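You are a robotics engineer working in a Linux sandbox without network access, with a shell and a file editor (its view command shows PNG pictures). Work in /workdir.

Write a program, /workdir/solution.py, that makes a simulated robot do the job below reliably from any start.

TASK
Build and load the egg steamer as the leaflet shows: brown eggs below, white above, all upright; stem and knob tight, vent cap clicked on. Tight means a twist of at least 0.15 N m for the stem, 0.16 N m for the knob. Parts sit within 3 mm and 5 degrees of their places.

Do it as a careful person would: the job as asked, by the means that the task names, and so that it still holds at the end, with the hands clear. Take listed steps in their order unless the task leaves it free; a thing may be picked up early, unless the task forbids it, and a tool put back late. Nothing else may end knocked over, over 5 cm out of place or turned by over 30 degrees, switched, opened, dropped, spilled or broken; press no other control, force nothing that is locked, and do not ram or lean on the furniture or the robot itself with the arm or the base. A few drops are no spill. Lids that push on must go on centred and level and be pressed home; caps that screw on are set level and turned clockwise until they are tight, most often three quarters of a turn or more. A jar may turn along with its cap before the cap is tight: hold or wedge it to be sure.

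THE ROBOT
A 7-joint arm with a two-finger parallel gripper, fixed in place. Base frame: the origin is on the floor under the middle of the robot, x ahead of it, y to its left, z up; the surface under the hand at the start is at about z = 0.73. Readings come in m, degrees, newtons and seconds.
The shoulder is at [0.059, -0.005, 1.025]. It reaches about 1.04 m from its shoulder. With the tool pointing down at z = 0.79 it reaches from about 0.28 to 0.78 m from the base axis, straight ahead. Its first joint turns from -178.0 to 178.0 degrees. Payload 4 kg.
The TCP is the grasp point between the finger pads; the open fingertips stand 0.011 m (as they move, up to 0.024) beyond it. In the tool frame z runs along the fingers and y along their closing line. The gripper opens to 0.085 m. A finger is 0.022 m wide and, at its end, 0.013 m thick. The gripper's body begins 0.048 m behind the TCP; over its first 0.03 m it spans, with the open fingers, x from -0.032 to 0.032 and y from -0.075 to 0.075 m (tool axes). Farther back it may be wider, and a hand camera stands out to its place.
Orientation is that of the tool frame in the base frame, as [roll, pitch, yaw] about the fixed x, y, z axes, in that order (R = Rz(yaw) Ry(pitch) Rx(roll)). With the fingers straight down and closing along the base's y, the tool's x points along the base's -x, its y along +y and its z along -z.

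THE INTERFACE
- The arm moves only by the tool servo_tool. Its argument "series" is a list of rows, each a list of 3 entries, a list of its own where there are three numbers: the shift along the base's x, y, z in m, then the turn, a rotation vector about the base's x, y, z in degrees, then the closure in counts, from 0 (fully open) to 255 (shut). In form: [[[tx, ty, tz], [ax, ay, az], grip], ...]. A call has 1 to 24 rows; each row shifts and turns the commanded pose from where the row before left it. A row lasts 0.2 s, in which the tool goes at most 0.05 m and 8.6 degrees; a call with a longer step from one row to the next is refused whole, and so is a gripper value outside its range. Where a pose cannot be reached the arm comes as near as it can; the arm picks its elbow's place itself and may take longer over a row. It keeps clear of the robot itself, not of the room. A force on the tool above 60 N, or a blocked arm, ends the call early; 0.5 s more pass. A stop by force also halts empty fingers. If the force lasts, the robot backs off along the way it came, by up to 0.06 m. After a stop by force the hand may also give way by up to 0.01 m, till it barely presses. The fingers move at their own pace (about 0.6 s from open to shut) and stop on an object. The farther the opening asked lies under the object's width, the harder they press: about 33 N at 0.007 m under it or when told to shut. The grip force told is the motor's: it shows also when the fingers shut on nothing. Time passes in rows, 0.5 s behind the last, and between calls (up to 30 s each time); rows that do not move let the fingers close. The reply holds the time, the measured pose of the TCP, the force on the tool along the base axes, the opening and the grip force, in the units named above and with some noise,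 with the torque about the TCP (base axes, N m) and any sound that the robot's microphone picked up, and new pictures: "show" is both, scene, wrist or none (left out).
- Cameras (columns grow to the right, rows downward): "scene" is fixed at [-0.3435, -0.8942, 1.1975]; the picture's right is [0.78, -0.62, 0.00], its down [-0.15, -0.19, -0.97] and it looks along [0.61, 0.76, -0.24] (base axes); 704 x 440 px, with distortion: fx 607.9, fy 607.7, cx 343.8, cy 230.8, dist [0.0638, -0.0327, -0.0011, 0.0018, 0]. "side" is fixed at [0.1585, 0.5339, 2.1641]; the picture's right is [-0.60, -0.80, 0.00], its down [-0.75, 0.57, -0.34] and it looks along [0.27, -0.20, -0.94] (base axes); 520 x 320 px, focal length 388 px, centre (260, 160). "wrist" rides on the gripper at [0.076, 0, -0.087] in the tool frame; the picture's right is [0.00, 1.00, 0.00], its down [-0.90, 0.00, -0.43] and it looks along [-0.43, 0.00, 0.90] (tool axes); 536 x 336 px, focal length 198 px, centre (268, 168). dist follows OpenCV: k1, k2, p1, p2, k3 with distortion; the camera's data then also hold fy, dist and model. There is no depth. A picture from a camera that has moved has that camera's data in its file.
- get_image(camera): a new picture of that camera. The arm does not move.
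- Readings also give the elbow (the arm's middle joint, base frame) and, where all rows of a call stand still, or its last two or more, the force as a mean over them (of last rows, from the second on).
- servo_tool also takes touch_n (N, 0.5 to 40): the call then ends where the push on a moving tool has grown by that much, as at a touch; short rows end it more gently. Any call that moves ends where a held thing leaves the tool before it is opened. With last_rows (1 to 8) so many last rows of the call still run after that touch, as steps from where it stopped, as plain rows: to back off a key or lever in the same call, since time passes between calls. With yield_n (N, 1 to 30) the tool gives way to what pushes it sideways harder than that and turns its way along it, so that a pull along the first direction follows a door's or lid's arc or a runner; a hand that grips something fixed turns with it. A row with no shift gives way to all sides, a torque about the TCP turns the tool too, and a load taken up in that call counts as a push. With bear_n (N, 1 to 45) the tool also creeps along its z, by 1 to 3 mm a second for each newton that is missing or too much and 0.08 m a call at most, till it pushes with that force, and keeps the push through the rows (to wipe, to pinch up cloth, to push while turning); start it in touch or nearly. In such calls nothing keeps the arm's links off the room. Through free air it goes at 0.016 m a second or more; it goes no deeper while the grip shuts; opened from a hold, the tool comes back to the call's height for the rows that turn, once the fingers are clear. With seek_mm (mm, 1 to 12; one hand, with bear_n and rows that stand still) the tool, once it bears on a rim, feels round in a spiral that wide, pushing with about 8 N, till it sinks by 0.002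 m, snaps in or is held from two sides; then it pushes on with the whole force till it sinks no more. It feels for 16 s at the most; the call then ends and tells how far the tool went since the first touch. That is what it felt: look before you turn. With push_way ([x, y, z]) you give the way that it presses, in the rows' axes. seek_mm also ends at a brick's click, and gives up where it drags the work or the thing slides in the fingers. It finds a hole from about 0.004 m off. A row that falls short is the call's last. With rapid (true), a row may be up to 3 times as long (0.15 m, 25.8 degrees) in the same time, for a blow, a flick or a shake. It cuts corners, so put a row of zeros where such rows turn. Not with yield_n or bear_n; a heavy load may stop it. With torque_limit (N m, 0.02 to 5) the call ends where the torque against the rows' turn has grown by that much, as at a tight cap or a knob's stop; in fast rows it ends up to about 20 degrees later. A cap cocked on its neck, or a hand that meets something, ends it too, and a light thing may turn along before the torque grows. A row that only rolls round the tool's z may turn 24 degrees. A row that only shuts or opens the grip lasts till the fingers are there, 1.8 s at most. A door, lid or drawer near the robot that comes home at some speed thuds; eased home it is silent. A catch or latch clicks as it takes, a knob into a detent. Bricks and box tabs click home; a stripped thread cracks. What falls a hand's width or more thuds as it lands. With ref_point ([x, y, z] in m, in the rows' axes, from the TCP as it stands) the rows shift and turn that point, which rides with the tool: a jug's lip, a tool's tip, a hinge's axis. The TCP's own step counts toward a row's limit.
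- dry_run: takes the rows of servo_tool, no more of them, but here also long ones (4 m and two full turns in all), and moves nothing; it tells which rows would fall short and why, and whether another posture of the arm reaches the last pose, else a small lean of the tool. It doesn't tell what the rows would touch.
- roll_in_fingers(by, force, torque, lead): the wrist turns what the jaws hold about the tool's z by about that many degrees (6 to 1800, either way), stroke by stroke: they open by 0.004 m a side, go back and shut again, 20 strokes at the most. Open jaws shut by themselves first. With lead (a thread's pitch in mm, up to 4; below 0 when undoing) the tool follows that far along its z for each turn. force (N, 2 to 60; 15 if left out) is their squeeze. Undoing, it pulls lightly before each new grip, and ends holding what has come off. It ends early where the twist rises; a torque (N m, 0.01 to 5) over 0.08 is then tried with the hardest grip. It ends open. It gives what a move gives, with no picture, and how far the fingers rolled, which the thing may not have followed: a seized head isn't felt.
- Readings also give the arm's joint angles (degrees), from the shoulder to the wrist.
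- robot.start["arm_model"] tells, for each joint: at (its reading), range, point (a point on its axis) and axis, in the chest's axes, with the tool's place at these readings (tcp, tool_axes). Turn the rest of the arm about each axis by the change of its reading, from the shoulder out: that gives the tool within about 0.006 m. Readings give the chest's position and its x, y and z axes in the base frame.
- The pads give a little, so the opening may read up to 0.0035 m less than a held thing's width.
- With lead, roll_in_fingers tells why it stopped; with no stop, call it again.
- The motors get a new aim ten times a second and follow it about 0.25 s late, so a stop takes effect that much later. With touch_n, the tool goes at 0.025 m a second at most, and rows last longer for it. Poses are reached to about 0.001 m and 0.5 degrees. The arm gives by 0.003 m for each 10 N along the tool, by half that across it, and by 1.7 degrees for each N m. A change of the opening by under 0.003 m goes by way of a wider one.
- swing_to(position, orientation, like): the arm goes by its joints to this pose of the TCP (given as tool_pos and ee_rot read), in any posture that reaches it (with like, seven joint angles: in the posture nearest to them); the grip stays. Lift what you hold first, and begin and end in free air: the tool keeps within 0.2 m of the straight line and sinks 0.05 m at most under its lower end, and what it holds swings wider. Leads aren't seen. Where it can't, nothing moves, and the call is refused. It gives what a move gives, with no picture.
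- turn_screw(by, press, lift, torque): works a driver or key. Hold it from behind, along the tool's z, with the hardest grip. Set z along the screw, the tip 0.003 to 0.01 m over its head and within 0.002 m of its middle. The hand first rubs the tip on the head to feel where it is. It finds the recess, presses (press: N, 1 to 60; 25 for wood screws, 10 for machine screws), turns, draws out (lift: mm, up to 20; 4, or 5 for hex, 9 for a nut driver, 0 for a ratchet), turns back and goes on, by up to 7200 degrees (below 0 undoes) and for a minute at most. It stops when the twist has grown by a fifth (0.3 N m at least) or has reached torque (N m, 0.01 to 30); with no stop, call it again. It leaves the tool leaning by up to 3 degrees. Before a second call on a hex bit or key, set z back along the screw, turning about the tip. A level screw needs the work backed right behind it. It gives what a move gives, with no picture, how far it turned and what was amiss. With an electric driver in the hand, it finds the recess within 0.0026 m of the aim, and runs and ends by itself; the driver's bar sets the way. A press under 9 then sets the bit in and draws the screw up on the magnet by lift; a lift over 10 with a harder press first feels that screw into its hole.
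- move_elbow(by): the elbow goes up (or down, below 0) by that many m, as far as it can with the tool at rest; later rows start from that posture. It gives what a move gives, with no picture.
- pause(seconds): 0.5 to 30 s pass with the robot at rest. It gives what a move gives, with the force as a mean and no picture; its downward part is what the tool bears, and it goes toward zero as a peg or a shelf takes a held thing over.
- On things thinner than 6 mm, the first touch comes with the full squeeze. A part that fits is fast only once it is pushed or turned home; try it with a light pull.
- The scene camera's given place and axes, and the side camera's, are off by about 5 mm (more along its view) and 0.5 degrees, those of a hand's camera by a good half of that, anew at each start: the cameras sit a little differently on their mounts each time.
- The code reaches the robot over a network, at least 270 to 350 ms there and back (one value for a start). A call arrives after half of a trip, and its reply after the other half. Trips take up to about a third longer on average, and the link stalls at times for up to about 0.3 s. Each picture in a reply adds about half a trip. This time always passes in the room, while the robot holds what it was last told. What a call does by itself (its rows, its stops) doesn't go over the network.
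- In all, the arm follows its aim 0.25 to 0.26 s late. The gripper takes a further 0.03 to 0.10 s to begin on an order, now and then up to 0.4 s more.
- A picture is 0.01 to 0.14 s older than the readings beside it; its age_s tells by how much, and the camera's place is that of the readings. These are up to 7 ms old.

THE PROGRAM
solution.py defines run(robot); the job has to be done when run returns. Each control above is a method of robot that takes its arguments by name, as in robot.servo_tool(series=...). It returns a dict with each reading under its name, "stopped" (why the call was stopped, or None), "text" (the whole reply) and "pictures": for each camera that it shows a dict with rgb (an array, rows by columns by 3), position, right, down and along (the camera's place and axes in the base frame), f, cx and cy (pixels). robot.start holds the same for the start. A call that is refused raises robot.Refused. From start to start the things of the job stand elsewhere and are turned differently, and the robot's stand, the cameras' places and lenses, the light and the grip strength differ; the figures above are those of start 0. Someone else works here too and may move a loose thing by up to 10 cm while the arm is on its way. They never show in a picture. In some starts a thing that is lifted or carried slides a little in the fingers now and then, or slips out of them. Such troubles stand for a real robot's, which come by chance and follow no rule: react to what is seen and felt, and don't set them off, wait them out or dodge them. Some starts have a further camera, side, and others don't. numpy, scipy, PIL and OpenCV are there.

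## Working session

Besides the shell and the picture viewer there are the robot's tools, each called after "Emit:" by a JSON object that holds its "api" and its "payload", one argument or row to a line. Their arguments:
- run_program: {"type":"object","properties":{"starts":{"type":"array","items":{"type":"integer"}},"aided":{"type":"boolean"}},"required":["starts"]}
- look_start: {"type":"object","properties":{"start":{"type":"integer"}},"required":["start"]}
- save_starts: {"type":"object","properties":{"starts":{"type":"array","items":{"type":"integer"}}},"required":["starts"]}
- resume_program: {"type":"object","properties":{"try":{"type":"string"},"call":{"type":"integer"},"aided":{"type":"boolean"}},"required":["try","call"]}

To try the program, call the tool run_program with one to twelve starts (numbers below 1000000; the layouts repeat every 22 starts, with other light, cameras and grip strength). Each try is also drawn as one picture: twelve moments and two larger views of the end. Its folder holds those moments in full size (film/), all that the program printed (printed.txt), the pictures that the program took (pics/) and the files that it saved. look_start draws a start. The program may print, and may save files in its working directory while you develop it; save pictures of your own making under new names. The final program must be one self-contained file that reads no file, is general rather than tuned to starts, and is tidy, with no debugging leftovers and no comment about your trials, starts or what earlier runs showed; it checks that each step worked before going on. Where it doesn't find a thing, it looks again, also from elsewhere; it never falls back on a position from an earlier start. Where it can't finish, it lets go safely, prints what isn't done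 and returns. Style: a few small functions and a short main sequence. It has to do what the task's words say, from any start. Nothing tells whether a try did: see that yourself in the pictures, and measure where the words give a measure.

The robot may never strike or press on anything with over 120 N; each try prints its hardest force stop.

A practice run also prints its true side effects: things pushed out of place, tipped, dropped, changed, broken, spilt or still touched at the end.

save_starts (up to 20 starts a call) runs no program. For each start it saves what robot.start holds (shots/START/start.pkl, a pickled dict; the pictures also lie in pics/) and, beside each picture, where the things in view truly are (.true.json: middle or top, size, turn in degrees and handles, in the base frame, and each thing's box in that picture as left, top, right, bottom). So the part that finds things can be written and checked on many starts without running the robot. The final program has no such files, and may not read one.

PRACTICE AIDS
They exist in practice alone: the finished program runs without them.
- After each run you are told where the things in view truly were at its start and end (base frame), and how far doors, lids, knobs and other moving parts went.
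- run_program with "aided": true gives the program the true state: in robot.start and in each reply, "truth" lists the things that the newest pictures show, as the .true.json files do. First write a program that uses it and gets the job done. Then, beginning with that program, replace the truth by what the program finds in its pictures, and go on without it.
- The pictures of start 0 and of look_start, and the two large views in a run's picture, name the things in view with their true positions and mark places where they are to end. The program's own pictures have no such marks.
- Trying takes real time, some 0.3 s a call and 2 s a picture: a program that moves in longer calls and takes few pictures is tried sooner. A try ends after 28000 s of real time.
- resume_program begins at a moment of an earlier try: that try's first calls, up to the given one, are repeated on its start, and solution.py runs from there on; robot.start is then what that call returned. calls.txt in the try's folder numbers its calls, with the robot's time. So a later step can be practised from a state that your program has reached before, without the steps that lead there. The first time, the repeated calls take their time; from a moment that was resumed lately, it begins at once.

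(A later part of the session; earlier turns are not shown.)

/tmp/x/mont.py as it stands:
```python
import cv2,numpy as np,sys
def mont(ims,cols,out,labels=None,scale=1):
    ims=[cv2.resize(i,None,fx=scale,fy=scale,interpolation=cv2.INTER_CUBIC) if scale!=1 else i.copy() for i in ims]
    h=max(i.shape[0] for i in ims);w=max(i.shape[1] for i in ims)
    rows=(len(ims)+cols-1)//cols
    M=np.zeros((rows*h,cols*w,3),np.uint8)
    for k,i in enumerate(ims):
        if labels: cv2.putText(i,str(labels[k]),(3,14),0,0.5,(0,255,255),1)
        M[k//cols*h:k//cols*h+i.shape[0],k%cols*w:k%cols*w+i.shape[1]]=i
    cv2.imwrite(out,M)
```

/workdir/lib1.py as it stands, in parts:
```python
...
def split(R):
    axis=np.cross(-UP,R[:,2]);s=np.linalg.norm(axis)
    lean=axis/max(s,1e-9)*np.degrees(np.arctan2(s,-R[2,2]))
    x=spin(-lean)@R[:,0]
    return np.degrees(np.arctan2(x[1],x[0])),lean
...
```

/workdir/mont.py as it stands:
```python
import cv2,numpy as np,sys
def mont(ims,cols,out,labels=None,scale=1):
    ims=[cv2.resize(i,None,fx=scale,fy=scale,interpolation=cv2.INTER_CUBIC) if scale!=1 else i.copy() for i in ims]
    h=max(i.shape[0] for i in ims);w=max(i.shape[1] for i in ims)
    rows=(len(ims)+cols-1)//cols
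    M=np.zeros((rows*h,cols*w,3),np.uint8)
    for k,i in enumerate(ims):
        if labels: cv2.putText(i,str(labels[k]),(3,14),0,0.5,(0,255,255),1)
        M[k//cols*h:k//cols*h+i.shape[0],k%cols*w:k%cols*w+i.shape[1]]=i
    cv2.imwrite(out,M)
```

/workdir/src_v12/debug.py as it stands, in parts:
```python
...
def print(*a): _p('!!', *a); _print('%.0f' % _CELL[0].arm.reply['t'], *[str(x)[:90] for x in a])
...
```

Emit:
{"api": "run_program", "payload": {
  "starts": [163,164,165,166,167,168,169,170,171,172,173,174],
  "aided": false
}}

```text
start 163: the program ran to its end; ended at 1741 s after 816 calls; force stops 0; side effects: none; picture: runs/044_start163/film.png
truly, at the start (base frame, m): steamer pan middle [0.521, 0.132, 0.757], turned -91.0 degrees; egg rack middle [0.758, 0.522, 0.741], turned 90.0 degrees; egg rack middle [0.726, 0.261, 0.741], turned -96.0 degrees; large egg middle [0.538, 0.592, 0.758], turned 19.0 degrees; large egg middle [0.461, 0.446, 0.765], turned -92.0 degrees; large egg middle [0.459, 0.383, 0.765], turned -92.0 degrees; large egg middle [0.457, 0.32, 0.765], turned -92.0 degrees; large egg middle [0.437, 0.599, 0.758], turned 25.0 degrees; large egg middle [0.525, 0.444, 0.765], turned -92.0 degrees; large egg middle [0.523, 0.381, 0.765], turned -92.0 degrees; large egg middle [0.62, 0.479, 0.758], turned -94.0 degrees; steamer dome middle [0.694, -0.131, 0.81], turned -161.0 degrees; stem middle [0.767, 0.078, 0.769], turned -151.0 degrees; knob middle [0.505, -0.114, 0.74], turned 6.0 degrees; vent cap middle [0.454, -0.061, 0.737], turned -37.0 degrees
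truly, at the end (base frame, m): steamer pan middle [0.522, 0.133, 0.757], turned -91.0 degrees; egg rack middle [0.522, 0.133, 0.828], turned -3.0 degrees; egg rack middle [0.521, 0.133, 0.761], turned 178.0 degrees; large egg middle [0.482, 0.096, 0.768], turned -4.0 degrees; large egg middle [0.484, 0.172, 0.768], turned -4.0 degrees; large egg middle [0.558, 0.094, 0.767], turned -80.0 degrees; large egg middle [0.56, 0.17, 0.768], turned -102.0 degrees; large egg middle [0.482, 0.097, 0.835], turned 22.0 degrees; large egg middle [0.486, 0.173, 0.835], turned -2.0 degrees; large egg middle [0.558, 0.093, 0.835], turned -43.0 degrees; large egg middle [0.562, 0.169, 0.835], turned 123.0 degrees; steamer dome middle [0.523, 0.133, 0.832], turned -159.0 degrees; stem middle [0.522, 0.133, 0.811], turned 141.0 degrees; knob middle [0.522, 0.133, 0.849], turned -2.0 degrees; vent cap middle [0.523, 0.133, 0.912], turned -39.0 degrees; leaflet middle [0.953, 0.056, 0.863], turned -93.0 degrees
Setback: the rack has left the fingers

start 164: the program ran to its end; ended at 1829 s after 834 calls; force stops 0; side effects: none; picture: runs/044_start164/film.png
truly, at the start (base frame, m): steamer pan middle [0.438, 0.08, 0.757], turned -90.0 degrees; egg rack middle [0.556, 0.401, 0.741], turned -89.0 degrees; egg rack middle [0.613, 0.215, 0.741], turned -90.0 degrees; large egg middle [0.351, 0.443, 0.765], turned -91.0 degrees; large egg middle [0.35, 0.38, 0.765], turned -91.0 degrees; large egg middle [0.35, 0.317, 0.765], turned -91.0 degrees; large egg middle [0.338, 0.534, 0.758], turned 39.0 degrees; large egg middle [0.57, 0.539, 0.758], turned -28.0 degrees; large egg middle [0.414, 0.379, 0.765], turned -91.0 degrees; large egg middle [0.413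, 0.538, 0.758], turned 146.0 degrees; large egg middle [0.413, 0.253, 0.765], turned -91.0 degrees; steamer dome middle [0.571, -0.166, 0.81], turned 82.0 degrees; stem middle [0.396, -0.223, 0.769], turned -34.0 degrees; knob middle [0.4, -0.282, 0.74], turned 16.0 degrees; vent cap middle [0.319, -0.116, 0.737], turned 32.0 degrees; egg holder middle [0.382, 0.348, 0.74], turned -91.0 degrees
truly, at the end (base frame, m): steamer pan middle [0.437, 0.079, 0.757], turned -90.0 degrees; egg rack middle [0.437, 0.078, 0.828], turned -92.0 degrees; egg rack middle [0.437, 0.078, 0.761], turned -91.0 degrees; large egg middle [0.399, 0.117, 0.767], turned -57.0 degrees; large egg middle [0.475, 0.039, 0.767], turned -102.0 degrees; large egg middle [0.475, 0.116, 0.767], turned -102.0 degrees; large egg middle [0.398, 0.04, 0.767], turned 11.0 degrees; large egg middle [0.477, 0.115, 0.835], turned 156.0 degrees; large egg middle [0.4, 0.117, 0.835], turned 0.0 degrees; large egg middle [0.398, 0.041, 0.835], turned 138.0 degrees; large egg middle [0.474, 0.038, 0.835], turned -17.0 degrees; steamer dome middle [0.438, 0.078, 0.832], turned 85.0 degrees; stem middle [0.437, 0.079, 0.811], turned -31.0 degrees; knob middle [0.437, 0.079, 0.849], turned 5.0 degrees; vent cap middle [0.438, 0.078, 0.912], turned 29.0 degrees; leaflet middle [0.815, 0.025, 0.863], turned -89.0 degrees

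start 165: the program ran to its end; ended at 1818 s after 861 calls; force stops 0; side effects: none; picture: runs/044_start165/film.png
truly, at the start (base frame, m): steamer pan middle [0.538, 0.08, 0.757], turned -90.0 degrees; egg rack middle [0.749, 0.428, 0.741], turned -95.0 degrees; egg rack middle [0.713, 0.215, 0.741], turned -90.0 degrees; large egg middle [0.471, 0.464, 0.765], turned -90.0 degrees; large egg middle [0.471, 0.401, 0.765], turned -90.0 degrees; large egg middle [0.471, 0.338, 0.765], turned -90.0 degrees; large egg middle [0.471, 0.275, 0.765], turned -90.0 degrees; large egg middle [0.614, 0.471, 0.758], turned -93.0 degrees; large egg middle [0.568, 0.533, 0.758], turned -83.0 degrees; large egg middle [0.535, 0.338, 0.765], turned -90.0 degrees; large egg middle [0.535, 0.275, 0.765], turned -90.0 degrees; steamer dome middle [0.699, -0.158, 0.81], turned -177.0 degrees; stem middle [0.418, -0.213, 0.769], turned 45.0 degrees; knob middle [0.525, -0.282, 0.74], turned 64.0 degrees; vent cap middle [0.498, -0.221, 0.737], turned 14.0 degrees; egg holder middle [0.503, 0.37, 0.74], turned -90.0 degrees
truly, at the end (base frame, m): steamer pan middle [0.539, 0.077, 0.757], turned -90.0 degrees; egg rack middle [0.539, 0.077, 0.828], turned -90.0 degrees; egg rack middle [0.539, 0.077, 0.761], turned 0.0 degrees; large egg middle [0.501, 0.039, 0.768], turned -123.0 degrees; large egg middle [0.501, 0.115, 0.768], turned -50.0 degrees; large egg middle [0.577, 0.115, 0.768], turned -93.0 degrees; large egg middle [0.577, 0.038, 0.768], turned -91.0 degrees; large egg middle [0.577, 0.116, 0.835], turned 137.0 degrees; large egg middle [0.501, 0.039, 0.835], turned -84.0 degrees; large egg middle [0.501, 0.115, 0.834], turned -12.0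 degrees; large egg middle [0.577, 0.039, 0.835], turned -41.0 degrees; steamer dome middle [0.539, 0.079, 0.832], turned -176.0 degrees; stem middle [0.539, 0.077, 0.811], turned 20.0 degrees; knob middle [0.539, 0.077, 0.849], turned 53.0 degrees; vent cap middle [0.539, 0.078, 0.913], turned 14.0 degrees; leaflet middle [0.912, -0.014, 0.863], turned -90.0 degrees
Setback: the dome is not where it was

start 166: the program ran to its end; ended at 2176 s after 1156 calls; force stops 0; side effects: none; picture: runs/044_start166/film.png
truly, at the start (base frame, m): steamer pan middle [0.588, 0.13, 0.757], turned -90.0 degrees; egg rack middle [0.81, 0.483, 0.741], turned 81.0 degrees; egg rack middle [0.766, 0.27, 0.741], turned -90.0 degrees; large egg middle [0.521, 0.515, 0.765], turned -90.0 degrees; large egg middle [0.557, 0.586, 0.758], turned -83.0 degrees; large egg middle [0.521, 0.389, 0.765], turned -90.0 degrees; large egg middle [0.461, 0.448, 0.758], turned -91.0 degrees; large egg middle [0.585, 0.515, 0.765], turned -90.0 degrees; large egg middle [0.585, 0.452, 0.765], turned -90.0 degrees; large egg middle [0.585, 0.389, 0.765], turned -90.0 degrees; large egg middle [0.585, 0.326, 0.765], turned -90.0 degrees; steamer dome middle [0.739, -0.123, 0.81], turned 81.0 degrees; stem middle [0.746, 0.052, 0.769], turned 8.0 degrees; knob middle [0.521, -0.044, 0.74], turned -130.0 degrees; vent cap middle [0.508, -0.191, 0.737], turned 42.0 degrees; egg holder middle [0.553, 0.42, 0.74], turned -90.0 degrees
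truly, at the end (base frame, m): steamer pan middle [0.582, 0.131, 0.757], turned -93.0 degrees; egg rack middle [0.582, 0.132, 0.828], turned -3.0 degrees; egg rack middle [0.582, 0.132, 0.761], turned -4.0 degrees; large egg middle [0.546, 0.172, 0.768], turned 177.0 degrees; large egg middle [0.542, 0.096, 0.768], turned -107.0 degrees; large egg middle [0.623, 0.167, 0.768], turned -101.0 degrees; large egg middle [0.618, 0.091, 0.767], turned -127.0 degrees; large egg middle [0.623, 0.168, 0.835], turned 114.0 degrees; large egg middle [0.542, 0.096, 0.835], turned -62.0 degrees; large egg middle [0.546, 0.172, 0.835], turned -29.0 degrees; large egg middle [0.618, 0.091, 0.835], turned -43.0 degrees; steamer dome middle [0.583, 0.131, 0.832], turned 67.0 degrees; stem middle [0.582, 0.131, 0.811], turned 56.0 degrees; knob middle [0.582, 0.131, 0.849], turned -143.0 degrees; vent cap middle [0.643, 0.143, 0.889], turned -91.0 degrees; leaflet middle [0.973, 0.04, 0.863], turned -91.0 degrees
Setback: the stem did not come to rest in its place
Setback: the stem did not come to rest in its place
Setback: the vent cap is not in its place
Setback: the vent cap is not to be seen
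Setback: not found: vent cap
Setback: not found: vent cap
Setback: not found: vent cap
Setback: not found: vent cap
Not done: vent cap, pressing the vent cap home, checking the dome

start 167: the program ran to its end; ended at 1691 s after 776 calls; force stops 0; side effects: none; picture: runs/044_start167/film.png
truly, at the start (base frame, m): steamer pan middle [0.537, 0.133, 0.757], turned 82.0 degrees; egg rack middle [0.795, 0.53, 0.741], turned -158.0 degrees; egg rack middle [0.78, 0.27, 0.741], turned -92.0 degrees; large egg middle [0.464, 0.494, 0.758], turned -87.0 degrees; large egg middle [0.521, 0.451, 0.765], turned -90.0 degrees; large egg middle [0.521, 0.388, 0.765], turned -90.0 degrees; large egg middle [0.521, 0.325, 0.765], turned -90.0 degrees; large egg middle [0.565, 0.576, 0.758], turned -119.0 degrees; large egg middle [0.585, 0.451, 0.765], turned -90.0 degrees; large egg middle [0.585, 0.388, 0.765], turned -90.0 degrees; large egg middle [0.585, 0.325, 0.765], turned -90.0 degrees; steamer dome middle [0.734, -0.126, 0.81], turned -100.0 degrees; stem middle [0.502, -0.239, 0.769], turned 48.0 degrees; knob middle [0.596, -0.134, 0.74], turned -13.0 degrees; vent cap middle [0.56, -0.068, 0.737], turned -5.0 degrees
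truly, at the end (base frame, m): steamer pan middle [0.535, 0.131, 0.757], turned 81.0 degrees; egg rack middle [0.534, 0.13, 0.828], turned -99.0 degrees; egg rack middle [0.534, 0.13, 0.761], turned -9.0 degrees; large egg middle [0.578, 0.162, 0.768], turned -44.0 degrees; large egg middle [0.49, 0.099, 0.767], turned -110.0 degrees; large egg middle [0.502, 0.174, 0.768], turned 165.0 degrees; large egg middle [0.566, 0.087, 0.767], turned -88.0 degrees; large egg middle [0.578, 0.162, 0.835], turned 62.0 degrees; large egg middle [0.49, 0.098, 0.835], turned -47.0 degrees; large egg middle [0.502, 0.174, 0.835], turned -23.0 degrees; large egg middle [0.566, 0.086, 0.835], turned -29.0 degrees; steamer dome middle [0.535, 0.129, 0.832], turned -137.0 degrees; stem middle [0.535, 0.131, 0.811], turned 30.0 degrees; knob middle [0.535, 0.131, 0.849], turned 27.0 degrees; vent cap middle [0.535, 0.129, 0.912], turned 1.0 degrees; leaflet middle [0.998, 0.046, 0.863], turned -91.0 degrees

start 168: the program ran to its end; ended at 1859 s after 881 calls; force stops 0; side effects: none; picture: runs/044_start168/film.png
truly, at the start (base frame, m): steamer pan middle [0.294, -0.311, 0.757], turned -139.0 degrees; egg rack middle [0.766, -0.275, 0.741], turned 69.0 degrees; egg rack middle [0.515, -0.352, 0.741], turned -135.0 degrees; large egg middle [0.601, -0.136, 0.758], turned 30.0 degrees; large egg middle [0.542, 0.069, 0.758], turned -102.0 degrees; large egg middle [0.422, -0.092, 0.765], turned -132.0 degrees; large egg middle [0.401, -0.469, 0.758], turned 7.0 degrees; large egg middle [0.554, -0.042, 0.765], turned -132.0 degrees; large egg middle [0.511, -0.088, 0.765], turned -132.0 degrees; large egg middle [0.662, -0.045, 0.758], turned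 143.0 degrees; large egg middle [0.469, -0.135, 0.765], turned 37.0 degrees; steamer dome middle [0.236, -0.627, 0.81], turned -148.0 degrees; stem middle [-0.01, -0.557, 0.769], turned -115.0 degrees; knob middle [0.108, -0.48, 0.74], turned -70.0 degrees; vent cap middle [-0.008, -0.488, 0.737], turned -93.0 degrees
truly, at the end (base frame, m): steamer pan middle [0.296, -0.312, 0.757], turned -139.0 degrees; egg rack middle [0.296, -0.312, 0.828], turned -48.0 degrees; egg rack middle [0.295, -0.312, 0.761], turned -139.0 degrees; large egg middle [0.299, -0.258, 0.768], turned 111.0 degrees; large egg middle [0.292, -0.366, 0.767], turned -105.0 degrees; large egg middle [0.349, -0.316, 0.768], turned -115.0 degrees; large egg middle [0.241, -0.309, 0.768], turned -27.0 degrees; large egg middle [0.242, -0.309, 0.835], turned -100.0 degrees; large egg middle [0.299, -0.258, 0.835], turned -103.0 degrees; large egg middle [0.35, -0.314, 0.835], turned 101.0 degrees; large egg middle [0.294, -0.366, 0.835], turned 84.0 degrees; steamer dome middle [0.294, -0.312, 0.832], turned -158.0 degrees; stem middle [0.296, -0.312, 0.811], turned -129.0 degrees; knob middle [0.296, -0.312, 0.849], turned -42.0 degrees; vent cap middle [0.294, -0.312, 0.913], turned -69.0 degrees; leaflet middle [0.52, -0.697, 0.863], turned -135.0 degrees
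Setback: the fingers did not get the knob

start 169: the program ran to its end; ended at 1795 s after 844 calls; force stops 0; side effects: none; picture: runs/044_start169/film.png
truly, at the start (base frame, m): steamer pan middle [0.522, 0.184, 0.757], turned -90.0 degrees; egg rack middle [0.78, 0.559, 0.741], turned 55.0 degrees; egg rack middle [0.717, 0.263, 0.741], turned -91.0 degrees; large egg middle [0.41, 0.442, 0.758], turned 91.0 degrees; large egg middle [0.516, 0.631, 0.758], turned -13.0 degrees; large egg middle [0.486, 0.423, 0.765], turned -86.0 degrees; large egg middle [0.491, 0.361, 0.765], turned -86.0 degrees; large egg middle [0.54, 0.554, 0.765], turned -86.0 degrees; large egg middle [0.545, 0.491, 0.765], turned -86.0 degrees; large egg middle [0.55, 0.428, 0.765], turned -86.0 degrees; large egg middle [0.414, 0.576, 0.758], turned -4.0 degrees; steamer dome middle [0.675, -0.069, 0.81], turned 92.0 degrees; stem middle [0.691, 0.065, 0.769], turned 80.0 degrees; knob middle [0.442, -0.065, 0.74], turned 149.0 degrees; vent cap middle [0.524, -0.069, 0.737], turned 131.0 degrees; egg holder middle [0.516, 0.457, 0.74], turned -86.0 degrees
truly, at the end (base frame, m): steamer pan middle [0.524, 0.184, 0.757], turned -90.0 degrees; egg rack middle [0.524, 0.183, 0.828], turned -1.0 degrees; egg rack middle [0.525, 0.184, 0.761], turned -1.0 degrees; large egg middle [0.563, 0.222, 0.767], turned 123.0 degrees; large egg middle [0.486, 0.146, 0.767], turned -12.0 degrees; large egg middle [0.563, 0.145, 0.767], turned -169.0 degrees; large egg middle [0.487, 0.222, 0.768], turned -26.0 degrees; large egg middle [0.563, 0.221, 0.835], turned 147.0 degrees; large egg middle [0.485, 0.146, 0.834], turned -57.0 degrees; large egg middle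 [0.561, 0.144, 0.835], turned -27.0 degrees; large egg middle [0.487, 0.222, 0.835], turned -83.0 degrees; steamer dome middle [0.524, 0.184, 0.832], turned 93.0 degrees; stem middle [0.524, 0.184, 0.811], turned 67.0 degrees; knob middle [0.524, 0.184, 0.849], turned 138.0 degrees; vent cap middle [0.524, 0.184, 0.912], turned 133.0 degrees; leaflet middle [0.947, 0.182, 0.863], turned -93.0 degrees

start 170: the program ran to its end; ended at 1748 s after 844 calls; force stops 0; side effects: none; picture: runs/044_start170/film.png
truly, at the start (base frame, m): steamer pan middle [0.515, 0.067, 0.757], turned -89.0 degrees; egg rack middle [0.708, 0.431, 0.741], turned -60.0 degrees; egg rack middle [0.713, 0.215, 0.741], turned -90.0 degrees; large egg middle [0.471, 0.464, 0.765], turned -90.0 degrees; large egg middle [0.471, 0.401, 0.765], turned -90.0 degrees; large egg middle [0.471, 0.338, 0.765], turned -90.0 degrees; large egg middle [0.412, 0.269, 0.758], turned 9.0 degrees; large egg middle [0.593, 0.261, 0.758], turned -1.0 degrees; large egg middle [0.454, 0.545, 0.758], turned -48.0 degrees; large egg middle [0.535, 0.338, 0.765], turned -90.0 degrees; large egg middle [0.535, 0.275, 0.765], turned -90.0 degrees; steamer dome middle [0.65, -0.179, 0.81], turned 170.0 degrees; stem middle [0.446, -0.123, 0.769], turned 28.0 degrees; knob middle [0.468, -0.23, 0.74], turned 111.0 degrees; vent cap middle [0.458, -0.294, 0.737], turned 19.0 degrees; red checked towel middle [0.511, -0.424, 0.75]
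truly, at the end (base frame, m): steamer pan middle [0.515, 0.067, 0.757], turned -89.0 degrees; egg rack middle [0.514, 0.068, 0.828], turned 1.0 degrees; egg rack middle [0.514, 0.068, 0.761], turned -179.0 degrees; large egg middle [0.477, 0.029, 0.767], turned -123.0 degrees; large egg middle [0.552, 0.107, 0.768], turned -94.0 degrees; large egg middle [0.476, 0.105, 0.768], turned -92.0 degrees; large egg middle [0.553, 0.03, 0.768], turned -21.0 degrees; large egg middle [0.477, 0.029, 0.835], turned -95.0 degrees; large egg middle [0.552, 0.106, 0.835], turned 113.0 degrees; large egg middle [0.553, 0.03, 0.835], turned -28.0 degrees; large egg middle [0.475, 0.105, 0.835], turned -96.0 degrees; steamer dome middle [0.515, 0.066, 0.832], turned 170.0 degrees; stem middle [0.515, 0.067, 0.811], turned 19.0 degrees; knob middle [0.515, 0.067, 0.849], turned 130.0 degrees; vent cap middle [0.514, 0.066, 0.913], turned 19.0 degrees; leaflet middle [0.927, 0.035, 0.863], turned -94.0 degrees

start 171: the program ran to its end; ended at 1709 s after 803 calls; force stops 0; side effects: none; picture: runs/044_start171/film.png
truly, at the start (base frame, m): steamer pan middle [0.463, 0.079, 0.757], turned -92.0 degrees; egg rack middle [0.692, 0.434, 0.741], turned 80.0 degrees; egg rack middle [0.693, 0.216, 0.741], turned -84.0 degrees; large egg middle [0.424, 0.454, 0.765], turned -88.0 degrees; large egg middle [0.426, 0.391, 0.765], turned -88.0 degrees; large egg middle [0.428, 0.328, 0.765], turned -88.0 degrees; large egg middle [0.415, 0.532, 0.758], turned 93.0 degrees; large egg middle [0.488, 0.456, 0.765], turned -88.0 degrees; large egg middle [0.363, 0.316, 0.758], turned 92.0 degrees; large egg middle [0.492, 0.33, 0.765], turned -88.0 degrees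; large egg middle [0.493, 0.267, 0.765], turned -88.0 degrees; steamer dome middle [0.574, -0.188, 0.81], turned 86.0 degrees; stem middle [0.609, -0.05, 0.769], turned -157.0 degrees; knob middle [0.384, -0.086, 0.74], turned 65.0 degrees; vent cap middle [0.407, -0.282, 0.737], turned 54.0 degrees; egg holder middle [0.459, 0.361, 0.74], turned -88.0 degrees
truly, at the end (base frame, m): steamer pan middle [0.464, 0.079, 0.757], turned -92.0 degrees; egg rack middle [0.464, 0.079, 0.828], turned -1.0 degrees; egg rack middle [0.464, 0.079, 0.761], turned 178.0 degrees; large egg middle [0.427, 0.118, 0.768], turned -3.0 degrees; large egg middle [0.501, 0.039, 0.768], turned 147.0 degrees; large egg middle [0.503, 0.116, 0.768], turned -81.0 degrees; large egg middle [0.425, 0.041, 0.768], turned 69.0 degrees; large egg middle [0.503, 0.116, 0.835], turned 154.0 degrees; large egg middle [0.427, 0.118, 0.835], turned 11.0 degrees; large egg middle [0.425, 0.042, 0.835], turned 162.0 degrees; large egg middle [0.501, 0.04, 0.834], turned -125.0 degrees; steamer dome middle [0.464, 0.079, 0.832], turned 92.0 degrees; stem middle [0.464, 0.079, 0.811], turned -169.0 degrees; knob middle [0.464, 0.079, 0.849], turned 54.0 degrees; vent cap middle [0.465, 0.079, 0.913], turned 53.0 degrees; leaflet middle [0.905, 0.041, 0.863], turned -90.0 degrees
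Setback: the hand met something at the vent cap

start 172: the program ran to its end; ended at 1923 s after 912 calls; force stops 0; side effects: none; picture: runs/044_start172/film.png
truly, at the start (base frame, m): steamer pan middle [0.488, 0.13, 0.757], turned -90.0 degrees; egg rack middle [0.711, 0.463, 0.741], turned -90.0 degrees; egg rack middle [0.663, 0.265, 0.741], turned -90.0 degrees; large egg middle [0.586, 0.56, 0.758], turned -96.0 degrees; large egg middle [0.483, 0.577, 0.758], turned -20.0 degrees; large egg middle [0.362, 0.478, 0.758], turned -172.0 degrees; large egg middle [0.365, 0.296, 0.758], turned 15.0 degrees; large egg middle [0.398, 0.58, 0.758], turned 105.0 degrees; large egg middle [0.498, 0.435, 0.765], turned -88.0 degrees; large egg middle [0.5, 0.372, 0.765], turned -88.0 degrees; large egg middle [0.503, 0.309, 0.765], turned -88.0 degrees; steamer dome middle [0.608, -0.118, 0.81], turned -89.0 degrees; stem middle [0.361, 0.102, 0.769], turned 94.0 degrees; knob middle [0.562, -0.249, 0.74], turned -10.0 degrees; vent cap middle [0.472, -0.142, 0.737], turned -37.0 degrees; egg holder middle [0.467, 0.402, 0.74], turned -88.0 degrees
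truly, at the end (base frame, m): steamer pan middle [0.486, 0.132, 0.757], turned -90.0 degrees; egg rack middle [0.485, 0.132, 0.828], turned 179.0 degrees; egg rack middle [0.486, 0.133, 0.761], turned 179.0 degrees; large egg middle [0.447, 0.095, 0.768], turned -89.0 degrees; large egg middle [0.448, 0.171, 0.768], turned -164.0 degrees; large egg middle [0.523, 0.094, 0.768], turned 159.0 degrees; large egg middle [0.524, 0.17, 0.767], turned 33.0 degrees; large egg middle [0.447, 0.094, 0.835], turned 108.0 degrees; large egg middle [0.524, 0.17, 0.835], turned 148.0 degrees; large egg middle [0.448, 0.171, 0.835], turned -27.0 degrees; large egg middle [0.523, 0.094, 0.835], turned -29.0 degrees; steamer dome middle [0.486, 0.132, 0.832], turned -92.0 degrees; stem middle [0.486, 0.132, 0.811], turned 82.0 degrees; knob middle [0.486, 0.132, 0.849], turned -22.0 degrees; vent cap middle [0.486, 0.132, 0.912], turned -38.0 degrees; leaflet middle [0.891, 0.071, 0.863], turned -90.0 degrees
Setback: the hand met something at the knob
Setback: the hand met something at the knob

start 173: the program ran to its end; ended at 1757 s after 809 calls; force stops 0; side effects: none; picture: runs/044_start173/film.png
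truly, at the start (base frame, m): steamer pan middle [0.488, 0.13, 0.757], turned -90.0 degrees; egg rack middle [0.638, 0.46, 0.741], turned -90.0 degrees; egg rack middle [0.663, 0.265, 0.741], turned -90.0 degrees; large egg middle [0.434, 0.509, 0.765], turned -89.0 degrees; large egg middle [0.435, 0.446, 0.765], turned -89.0 degrees; large egg middle [0.435, 0.383, 0.765], turned -89.0 degrees; large egg middle [0.363, 0.377, 0.758], turned -175.0 degrees; large egg middle [0.363, 0.491, 0.758], turned 175.0 degrees; large egg middle [0.488, 0.587, 0.758], turned -54.0 degrees; large egg middle [0.633, 0.605, 0.758], turned -154.0 degrees; large egg middle [0.5, 0.321, 0.765], turned -89.0 degrees; steamer dome middle [0.633, -0.126, 0.81], turned -158.0 degrees; stem middle [0.357, 0.035, 0.769], turned -41.0 degrees; knob middle [0.619, 0.044, 0.74], turned 23.0 degrees; vent cap middle [0.441, -0.092, 0.737], turned 106.0 degrees; egg holder middle [0.467, 0.415, 0.74], turned -89.0 degrees
truly, at the end (base frame, m): steamer pan middle [0.487, 0.129, 0.757], turned -90.0 degrees; egg rack middle [0.487, 0.129, 0.828], turned 0.0 degrees; egg rack middle [0.487, 0.13, 0.761], turned 179.0 degrees; large egg middle [0.448, 0.092, 0.767], turned -102.0 degrees; large egg middle [0.449, 0.168, 0.768], turned -32.0 degrees; large egg middle [0.525, 0.167, 0.768], turned -94.0 degrees; large egg middle [0.524, 0.091, 0.768], turned 152.0 degrees; large egg middle [0.449, 0.168, 0.834], turned 80.0 degrees; large egg middle [0.449, 0.091, 0.835], turned -68.0 degrees; large egg middle [0.526, 0.167, 0.835], turned 41.0 degrees; large egg middle [0.525, 0.091, 0.835], turned -9.0 degrees; steamer dome middle [0.488, 0.129, 0.832], turned -152.0 degrees; stem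 middle [0.487, 0.129, 0.811], turned -56.0 degrees; knob middle [0.487, 0.129, 0.849], turned 12.0 degrees; vent cap middle [0.488, 0.129, 0.912], turned 104.0 degrees; leaflet middle [0.877, 0.135, 0.863], turned -93.0 degrees

start 174: the program ran to its end; ended at 2046 s after 1050 calls; force stops 0; side effects: none; picture: runs/044_start174/film.png
truly, at the start (base frame, m): steamer pan middle [0.488, 0.13, 0.757], turned -90.0 degrees; egg rack middle [0.677, 0.447, 0.741], turned -90.0 degrees; egg rack middle [0.663, 0.265, 0.741], turned -90.0 degrees; large egg middle [0.404, 0.566, 0.758], turned -94.0 degrees; large egg middle [0.544, 0.509, 0.758], turned 176.0 degrees; large egg middle [0.406, 0.368, 0.765], turned -90.0 degrees; large egg middle [0.406, 0.305, 0.765], turned -90.0 degrees; large egg middle [0.47, 0.493, 0.765], turned -90.0 degrees; large egg middle [0.474, 0.572, 0.758], turned -5.0 degrees; large egg middle [0.659, 0.582, 0.758], turned 137.0 degrees; large egg middle [0.642, 0.106, 0.758], turned 85.0 degrees; steamer dome middle [0.624, -0.137, 0.81], turned 57.0 degrees; stem middle [0.361, -0.02, 0.769], turned -84.0 degrees; knob middle [0.431, -0.053, 0.74], turned -138.0 degrees; vent cap middle [0.391, -0.143, 0.737], turned 171.0 degrees; egg holder middle [0.438, 0.399, 0.74], turned -90.0 degrees
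truly, at the end (base frame, m): steamer pan middle [0.491, 0.125, 0.757], turned -89.0 degrees; egg rack middle [0.491, 0.125, 0.828], turned 1.0 degrees; egg rack middle [0.491, 0.125, 0.761], turned -180.0 degrees; large egg middle [0.453, 0.163, 0.767], turned 146.0 degrees; large egg middle [0.453, 0.086, 0.767], turned -169.0 degrees; large egg middle [0.529, 0.086, 0.767], turned 146.0 degrees; large egg middle [0.529, 0.163, 0.767], turned -124.0 degrees; large egg middle [0.53, 0.087, 0.834], turned -33.0 degrees; large egg middle [0.454, 0.086, 0.835], turned 4.0 degrees; large egg middle [0.529, 0.164, 0.835], turned -19.0 degrees; large egg middle [0.453, 0.163, 0.834], turned 57.0 degrees; steamer dome middle [0.492, 0.125, 0.832], turned 55.0 degrees; stem middle [0.491, 0.125, 0.811], turned -91.0 degrees; knob middle [0.491, 0.125, 0.849], turned -159.0 degrees; vent cap middle [0.146, 0.096, 0.061], turned 137.0 degrees; leaflet middle [0.901, 0.092, 0.863], turned -91.0 degrees
Setback: the arm was stopped (stopped in row 8: the held thing left the tool; the commanded pose is now the measured one)
Setback: the vent cap is not to be seen
Setback: not found: vent cap
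Setback: not found: vent cap
Setback: not found: vent cap
Setback: not found: vent cap
Not done: vent cap, pressing the vent cap home, checking the dome
```

View /workdir/runs/044_start166/film.png

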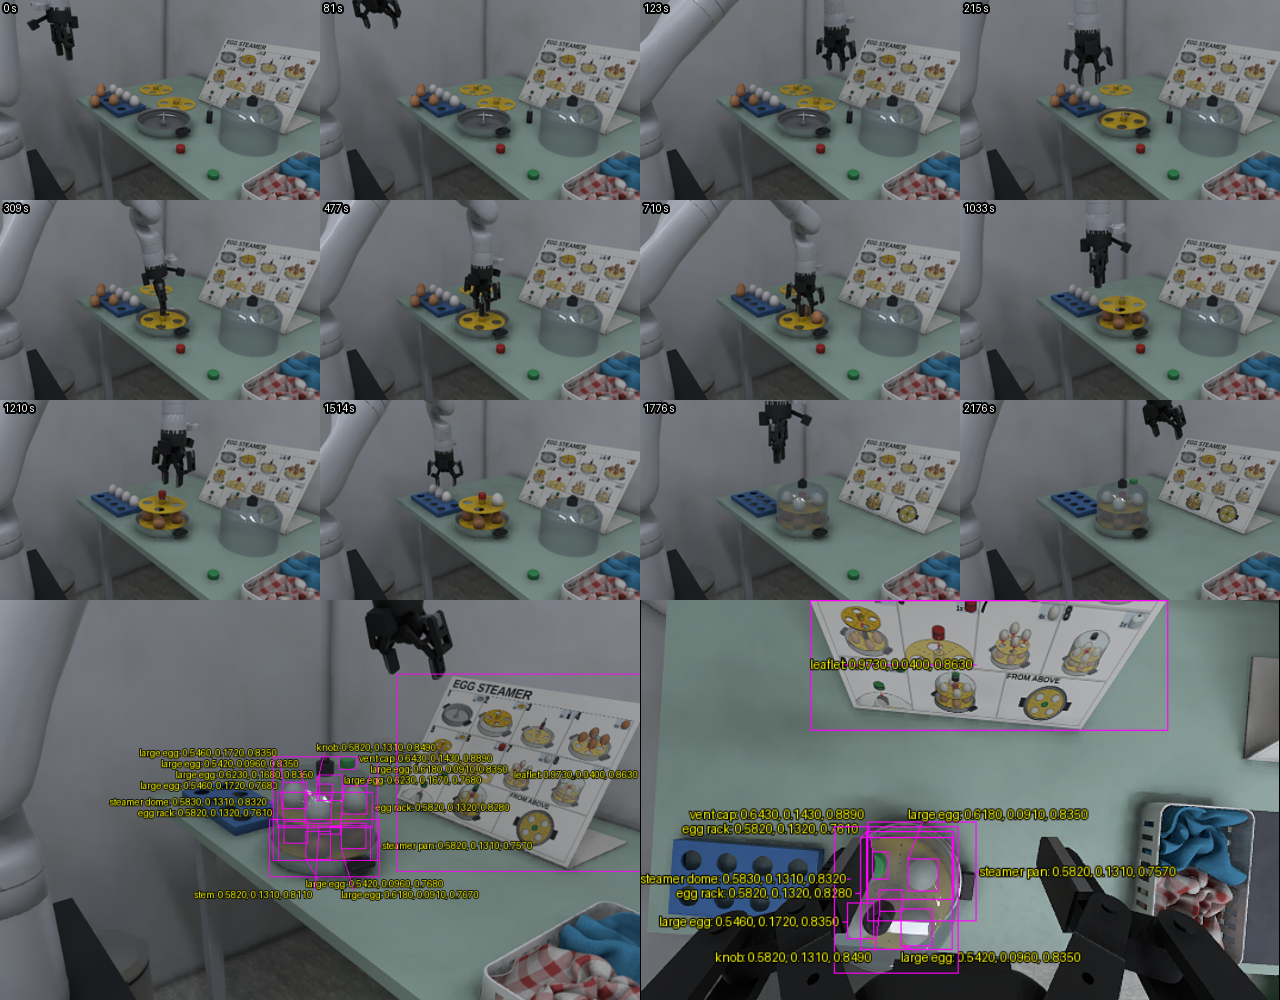

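```bash
cd /workdir; cat pm.py; ls runs/044_start166 runs/044_start166/pics | head -20; ls runs/044_start166/pics | wc -l; grep -n "" runs/044_start166/calls.txt | sed -n '880,1060p' | cut -c1-210
```

```text
import sys,cv2
from mont import mont
d=sys.argv[1];n=sys.argv[2:]
mont([cv2.imread(f'runs/{d}/pics/{int(k):03d}_wrist.png') for k in n],3,'v/m.png',n)
runs/044_start166:
calls.txt
film
film.png
pics
printed.txt
solution.py

runs/044_start166/pics:
000_scene.json
000_scene.png
000_side.json
000_side.png
000_wrist.json
000_wrist.png
004_wrist.json
004_wrist.png
006_wrist.json
006_wrist.png
009_wrist.json
542
880:880 1830.5 s servo_tool
881:881 1831.5 s servo_tool
882:882 1831.8 s get_image
883:883 1835.9 s servo_tool
884:884 1838.3 s servo_tool
885:885 1840.1 s servo_tool
886:886 1840.4 s get_image
887:887 1844.4 s servo_tool
888:888 1845.4 s servo_tool
889:889 1846.5 s servo_tool
890:890 1847.5 s servo_tool
891:891 1848.5 s servo_tool
892:892 1849.5 s servo_tool
893:893 1850.5 s servo_tool
894:894 1851.5 s servo_tool
895:895 1853.9 s servo_tool
896:896 1855.1 s servo_tool
897:897 1856.5 s servo_tool
898:898 1861.0 s servo_tool
899:899 1862.0 s servo_tool
900:900 1862.3 s get_image
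901:901 1864.2 s servo_tool
902:902 1865.2 s servo_tool
903:903 1867.7 s servo_tool
904:904 1869.1 s servo_tool
905:905 1870.1 s servo_tool
906:906 1871.4 s servo_tool
907:907 1872.6 s servo_tool
908:908 1873.8 s servo_tool
909:909 1876.6 s servo_tool
910:910 1877.6 s servo_tool
911:911 1877.9 s get_image
912:912 1880.7 s servo_tool
913:913 1881.7 s servo_tool
914:914 1882.0 s get_image
915:915 1887.8 s servo_tool
916:916 1888.8 s servo_tool
917:917 1889.2 s get_image
918:918 1892.0 s servo_tool
919:919 1893.0 s servo_tool
920:920 1893.3 s get_image
921:921 1895.6 s servo_tool
922:922 1899.4 s servo_tool
923:923 1900.4 s servo_tool
924:924 1900.7 s get_image
925:925 1903.1 s servo_tool
926:926 1904.1 s servo_tool
927:927 1904.4 s get_image
928:928 1907.1 s servo_tool
929:929 1908.1 s servo_tool
930:930 1908.4 s get_image
931:931 1910.8 s servo_tool
932:932 1911.8 s servo_tool
933:933 1912.2 s get_image
934:934 1916.4 s servo_tool
935:935 1917.5 s servo_tool
936:936 1917.8 s get_image
937:937 1920.2 s servo_tool
938:938 1921.2 s servo_tool
939:939 1921.5 s get_image
940:940 1927.6 s servo_tool
941:941 1929.6 s servo_tool
942:942 1930.6 s servo_tool
943:943 1930.9 s get_image
944:944 1934.1 s servo_tool
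945:945 1935.1 s servo_tool
946:946 1935.4 s get_image
947:947 1937.8 s servo_tool
948:948 1941.7 s servo_tool
949:949 1942.7 s servo_tool
950:950 1943.0 s get_image
951:951 1945.4 s servo_tool
952:952 1946.4 s servo_tool
953:953 1946.7 s get_image
954:954 1950.1 s servo_tool
955:955 1951.1 s servo_tool
956:956 1951.4 s get_image
957:957 1953.0 s servo_tool
958:958 1954.0 s servo_tool
959:959 1954.3 s get_image
960:960 1955.9 s servo_tool
961:961 1956.9 s servo_tool
962:962 1957.2 s get_image
963:963 1958.8 s servo_tool
964:964 1959.8 s servo_tool
965:965 1960.1 s get_image
966:966 1961.7 s servo_tool
967:967 1962.7 s servo_tool
968:968 1963.0 s get_image
969:969 1966.2 s servo_tool
970:970 1967.2 s servo_tool
971:971 1967.5 s get_image
972:972 1969.4 s servo_tool
973:973 1970.4 s servo_tool
974:974 1970.7 s get_image
975:975 1972.3 s servo_tool
976:976 1973.3 s servo_tool
977:977 1973.6 s get_image
978:978 1975.2 s servo_tool
979:979 1976.2 s servo_tool
980:980 1976.5 s get_image
981:981 1978.1 s servo_tool
982:982 1979.1 s servo_tool
983:983 1979.4 s get_image
984:984 1983.0 s servo_tool
985:985 1984.1 s servo_tool
986:986 1984.4 s get_image
987:987 1986.0 s servo_tool
988:988 1987.0 s servo_tool
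989:989 1987.3 s get_image
990:990 1988.9 s servo_tool
991:991 1989.9 s servo_tool
992:992 1990.2 s get_image
993:993 1991.8 s servo_tool
994:994 1992.8 s servo_tool
995:995 1993.1 s get_image
996:996 1994.7 s servo_tool
997:997 1995.7 s servo_tool
998:998 1996.0 s get_image
999:999 1998.1 s servo_tool
1000:1000 2001.0 s servo_tool
1001:1001 2002.0 s servo_tool
1002:1002 2002.3 s get_image
1003:1003 2004.8 s servo_tool
1004:1004 2005.8 s servo_tool
1005:1005 2006.1 s get_image
1006:1006 2009.4 s servo_tool
1007:1007 2010.5 s servo_tool
1008:1008 2010.8 s get_image
1009:1009 2012.3 s servo_tool
1010:1010 2013.3 s servo_tool
1011:1011 2013.7 s get_image
1012:1012 2015.2 s servo_tool
1013:1013 2016.2 s servo_tool
1014:1014 2016.6 s get_image
1015:1015 2018.2 s servo_tool
1016:1016 2019.2 s servo_tool
1017:1017 2019.5 s get_image
1018:1018 2021.1 s servo_tool
1019:1019 2022.1 s servo_tool
1020:1020 2022.4 s get_image
1021:1021 2025.3 s servo_tool
1022:1022 2026.3 s servo_tool
1023:1023 2026.6 s get_image
1024:1024 2028.2 s servo_tool
1025:1025 2029.2 s servo_tool
1026:1026 2029.5 s get_image
1027:1027 2031.1 s servo_tool
1028:1028 2032.1 s servo_tool
1029:1029 2032.4 s get_image
1030:1030 2034.0 s servo_tool
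1031:1031 2035.0 s servo_tool
1032:1032 2035.3 s get_image
1033:1033 2036.9 s servo_tool
1034:1034 2037.9 s servo_tool
1035:1035 2038.2 s get_image
1036:1036 2041.8 s servo_tool
1037:1037 2042.8 s servo_tool
1038:1038 2043.1 s get_image
1039:1039 2044.7 s servo_tool
1040:1040 2045.7 s servo_tool
1041:1041 2046.0 s get_image
1042:1042 2047.6 s servo_tool
1043:1043 2048.6 s servo_tool
1044:1044 2048.9 s get_image
1045:1045 2050.5 s servo_tool
1046:1046 2051.5 s servo_tool
1047:1047 2051.8 s get_image
1048:1048 2053.4 s servo_tool
1049:1049 2054.4 s servo_tool
1050:1050 2054.7 s get_image
1051:1051 2056.8 s servo_tool
1052:1052 2059.6 s servo_tool
1053:1053 2060.6 s servo_tool
1054:1054 2060.9 s get_image
1055:1055 2063.3 s servo_tool
1056:1056 2064.3 s servo_tool
1057:1057 2064.6 s get_image
1058:1058 2067.9 s servo_tool
1059:1059 2068.9 s servo_tool
1060:1060 2069.2 s get_image
```

```bash
cd /workdir && sed -n '850,880p' runs/044_start166/calls.txt | tr '\n' ';'; echo; ls runs/044_start166/pics | grep png | sed -n '165,200p' | tr '\n' ' '; echo; ls runs/044_start174/pics | grep png | sed -n '150,200p' | tr '\n' ' '; sed -n '770,830p' runs/044_start174/calls.txt | tr '\n' ';'
```

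```text
850 1776.8 s servo_tool;851 1777.1 s get_image;852 1782.9 s servo_tool;853 1783.9 s servo_tool;854 1784.2 s get_image;855 1787.0 s servo_tool;856 1788.1 s servo_tool;857 1788.4 s get_image;858 1795.0 s servo_tool;859 1796.2 s servo_tool;860 1797.2 s servo_tool;861 1797.5 s get_image;862 1800.3 s servo_tool;863 1801.3 s servo_tool;864 1801.6 s get_image;865 1807.4 s servo_tool;866 1808.4 s servo_tool;867 1808.8 s get_image;868 1811.7 s servo_tool;869 1812.7 s servo_tool;870 1813.0 s get_image;871 1817.8 s servo_tool;872 1818.8 s servo_tool;873 1819.1 s get_image;874 1821.5 s servo_tool;875 1822.5 s servo_tool;876 1822.8 s get_image;877 1826.0 s servo_tool;878 1827.0 s servo_tool;879 1827.3 s get_image;880 1830.5 s servo_tool;
471_wrist.png 474_wrist.png 477_wrist.png 480_wrist.png 484_wrist.png 490_wrist.png 502_wrist.png 514_wrist.png 517_wrist.png 522_wrist.png 525_wrist.png 528_wrist.png 531_wrist.png 534_wrist.png 537_wrist.png 542_wrist.png 553_wrist.png 566_wrist.png 570_wrist.png 573_wrist.png 576_wrist.png 580_wrist.png 583_wrist.png 586_wrist.png 589_wrist.png 593_wrist.png 607_wrist.png 611_wrist.png 614_wrist.png 617_wrist.png 620_wrist.png 623_wrist.png 626_wrist.png 629_wrist.png 632_wrist.png 635_wrist.png 
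567_wrist.png 570_wrist.png 573_wrist.png 576_wrist.png 581_wrist.png 600_wrist.png 603_wrist.png 607_wrist.png 610_wrist.png 613_wrist.png 616_wrist.png 619_wrist.png 622_wrist.png 625_wrist.png 628_wrist.png 632_wrist.png 646_wrist.png 659_wrist.png 662_wrist.png 665_wrist.png 668_wrist.png 672_wrist.png 685_wrist.png 697_wrist.png 700_wrist.png 704_wrist.png 707_wrist.png 711_wrist.png 720_wrist.png 737_wrist.png 740_wrist.png 744_wrist.png 747_wrist.png 751_wrist.png 763_wrist.png 775_wrist.png 779_wrist.png 782_wrist.png 785_wrist.png 788_wrist.png 791_wrist.png 794_wrist.png 797_wrist.png 801_wrist.png 811_wrist.png 830_wrist.png 833_wrist.png 836_wrist.png 839_wrist.png 843_wrist.png 846_wrist.png 770 1663.9 s servo_tool;771 1664.9 s servo_tool;772 1665.3 s get_image;773 1668.1 s servo_tool;774 1669.2 s servo_tool;775 1669.5 s get_image;776 1675.3 s servo_tool;777 1676.3 s servo_tool;778 1676.6 s get_image;779 1679.6 s servo_tool;780 1680.7 s servo_tool;781 1681.0 s get_image;782 1687.6 s servo_tool;783 1689.0 s servo_tool;784 1690.0 s servo_tool;785 1690.3 s get_image;786 1693.1 s servo_tool;787 1694.1 s servo_tool;788 1694.4 s get_image;789 1700.2 s servo_tool;790 1701.3 s servo_tool;791 1701.6 s get_image;792 1704.4 s servo_tool;793 1705.4 s servo_tool;794 1705.8 s get_image;795 1710.6 s servo_tool;796 1713.7 s swing_to;797 1714.7 s servo_tool;798 1715.0 s get_image;799 1717.4 s servo_tool;800 1718.4 s servo_tool;801 1718.7 s get_image;802 1722.0 s servo_tool;803 1723.0 s servo_tool;804 1723.3 s get_image;805 1726.3 s servo_tool;806 1727.3 s servo_tool;807 1727.7 s get_image;808 1731.2 s servo_tool;809 1733.6 s servo_tool;810 1735.4 s servo_tool;811 1735.7 s get_image;812 1739.7 s servo_tool;813 1740.8 s servo_tool;814 1741.8 s servo_tool;815 1744.2 s servo_tool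;816 1746.1 s servo_tool;817 1747.5 s servo_tool;818 1749.9 s servo_tool;819 1751.1 s servo_tool;820 1753.1 s servo_tool;821 1754.2 s servo_tool;822 1754.5 s get_image;823 1757.8 s servo_tool;824 1758.8 s servo_tool;825 1759.1 s get_image;826 1763.5 s servo_tool;827 1764.6 s servo_tool;828 1764.9 s get_image;829 1768.1 s servo_tool;830 1769.1 s servo_tool;
```

```bash
cd /workdir && ls runs/044_start166/pics | grep png | sort -n | awk -F_ '$1>875 && $1<1010' | tr '\n' ' '; echo; ls runs/044_start174/pics | grep png | sort -n | awk -F_ '$1>790 && $1<900' | tr '\n' ' '; sed -n '830,860p' runs/044_start174/calls.txt | tr '\n' ';'
```

```text
876_wrist.png 889_wrist.png 906_wrist.png 910_wrist.png 913_wrist.png 916_wrist.png 920_wrist.png 923_wrist.png 926_wrist.png 929_wrist.png 932_wrist.png 935_wrist.png 938_wrist.png 941_wrist.png 945_wrist.png 959_wrist.png 971_wrist.png 974_wrist.png 977_wrist.png 980_wrist.png 984_wrist.png 987_wrist.png 990_wrist.png 993_wrist.png 996_wrist.png 999_wrist.png 1003_wrist.png 1006_wrist.png 
791_wrist.png 794_wrist.png 797_wrist.png 801_wrist.png 811_wrist.png 830_wrist.png 833_wrist.png 836_wrist.png 839_wrist.png 843_wrist.png 846_wrist.png 849_wrist.png 852_wrist.png 856_wrist.png 859_wrist.png 862_wrist.png 865_wrist.png 869_wrist.png 881_wrist.png 884_wrist.png 887_wrist.png 890_wrist.png 895_wrist.png 898_wrist.png 830 1769.1 s servo_tool;831 1769.4 s get_image;832 1775.3 s servo_tool;833 1777.3 s servo_tool;834 1780.5 s swing_to;835 1781.5 s servo_tool;836 1781.9 s get_image;837 1785.1 s servo_tool;838 1786.1 s servo_tool;839 1786.4 s get_image;840 1787.9 s servo_tool;841 1793.5 s servo_tool;842 1795.1 s servo_tool;843 1796.1 s servo_tool;844 1796.4 s get_image;845 1798.9 s servo_tool;846 1799.9 s servo_tool;847 1800.2 s get_image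;848 1803.8 s servo_tool;849 1804.8 s servo_tool;850 1805.1 s get_image;851 1806.7 s servo_tool;852 1807.7 s servo_tool;853 1808.0 s get_image;854 1809.6 s servo_tool;855 1810.7 s servo_tool;856 1811.0 s get_image;857 1812.6 s servo_tool;858 1813.6 s servo_tool;859 1813.9 s get_image;860 1815.7 s servo_tool;
```

```bash
cd /workdir && cat > pc.py <<'EOF'
import sys,os,cv2
from mont import mont
d=sys.argv[1]; calls=[int(a) for a in sys.argv[2:]]
gi=[int(l.split()[0]) for l in open(f'runs/{d}/calls.txt') if 'get_image' in l]
pics=sorted((int(f.split('_')[0]) for f in os.listdir(f'runs/{d}/pics') if f.endswith('wrist.png')))[1:]
m=dict(zip(gi,pics)); print(len(gi),len(pics),[(c,m[c]) for c in calls])
mont([cv2.imread(f'runs/{d}/pics/{m[c]:03d}_wrist.png') for c in calls],3,'v/m.png',[str(c) for c in calls])
EOF
python3 pc.py 044_start166 879 882 886 900 911 914 917 920 924; cp v/m.png v/m1.png; python3 pc.py 044_start174 804 807 811 822 825 828 831 836 839
```

```text
268 268 [(879, 938), (882, 941), (886, 945), (900, 959), (911, 971), (914, 974), (917, 977), (920, 980), (924, 984)]
242 242 [(804, 862), (807, 865), (811, 869), (822, 881), (825, 884), (828, 887), (831, 890), (836, 895), (839, 898)]
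```

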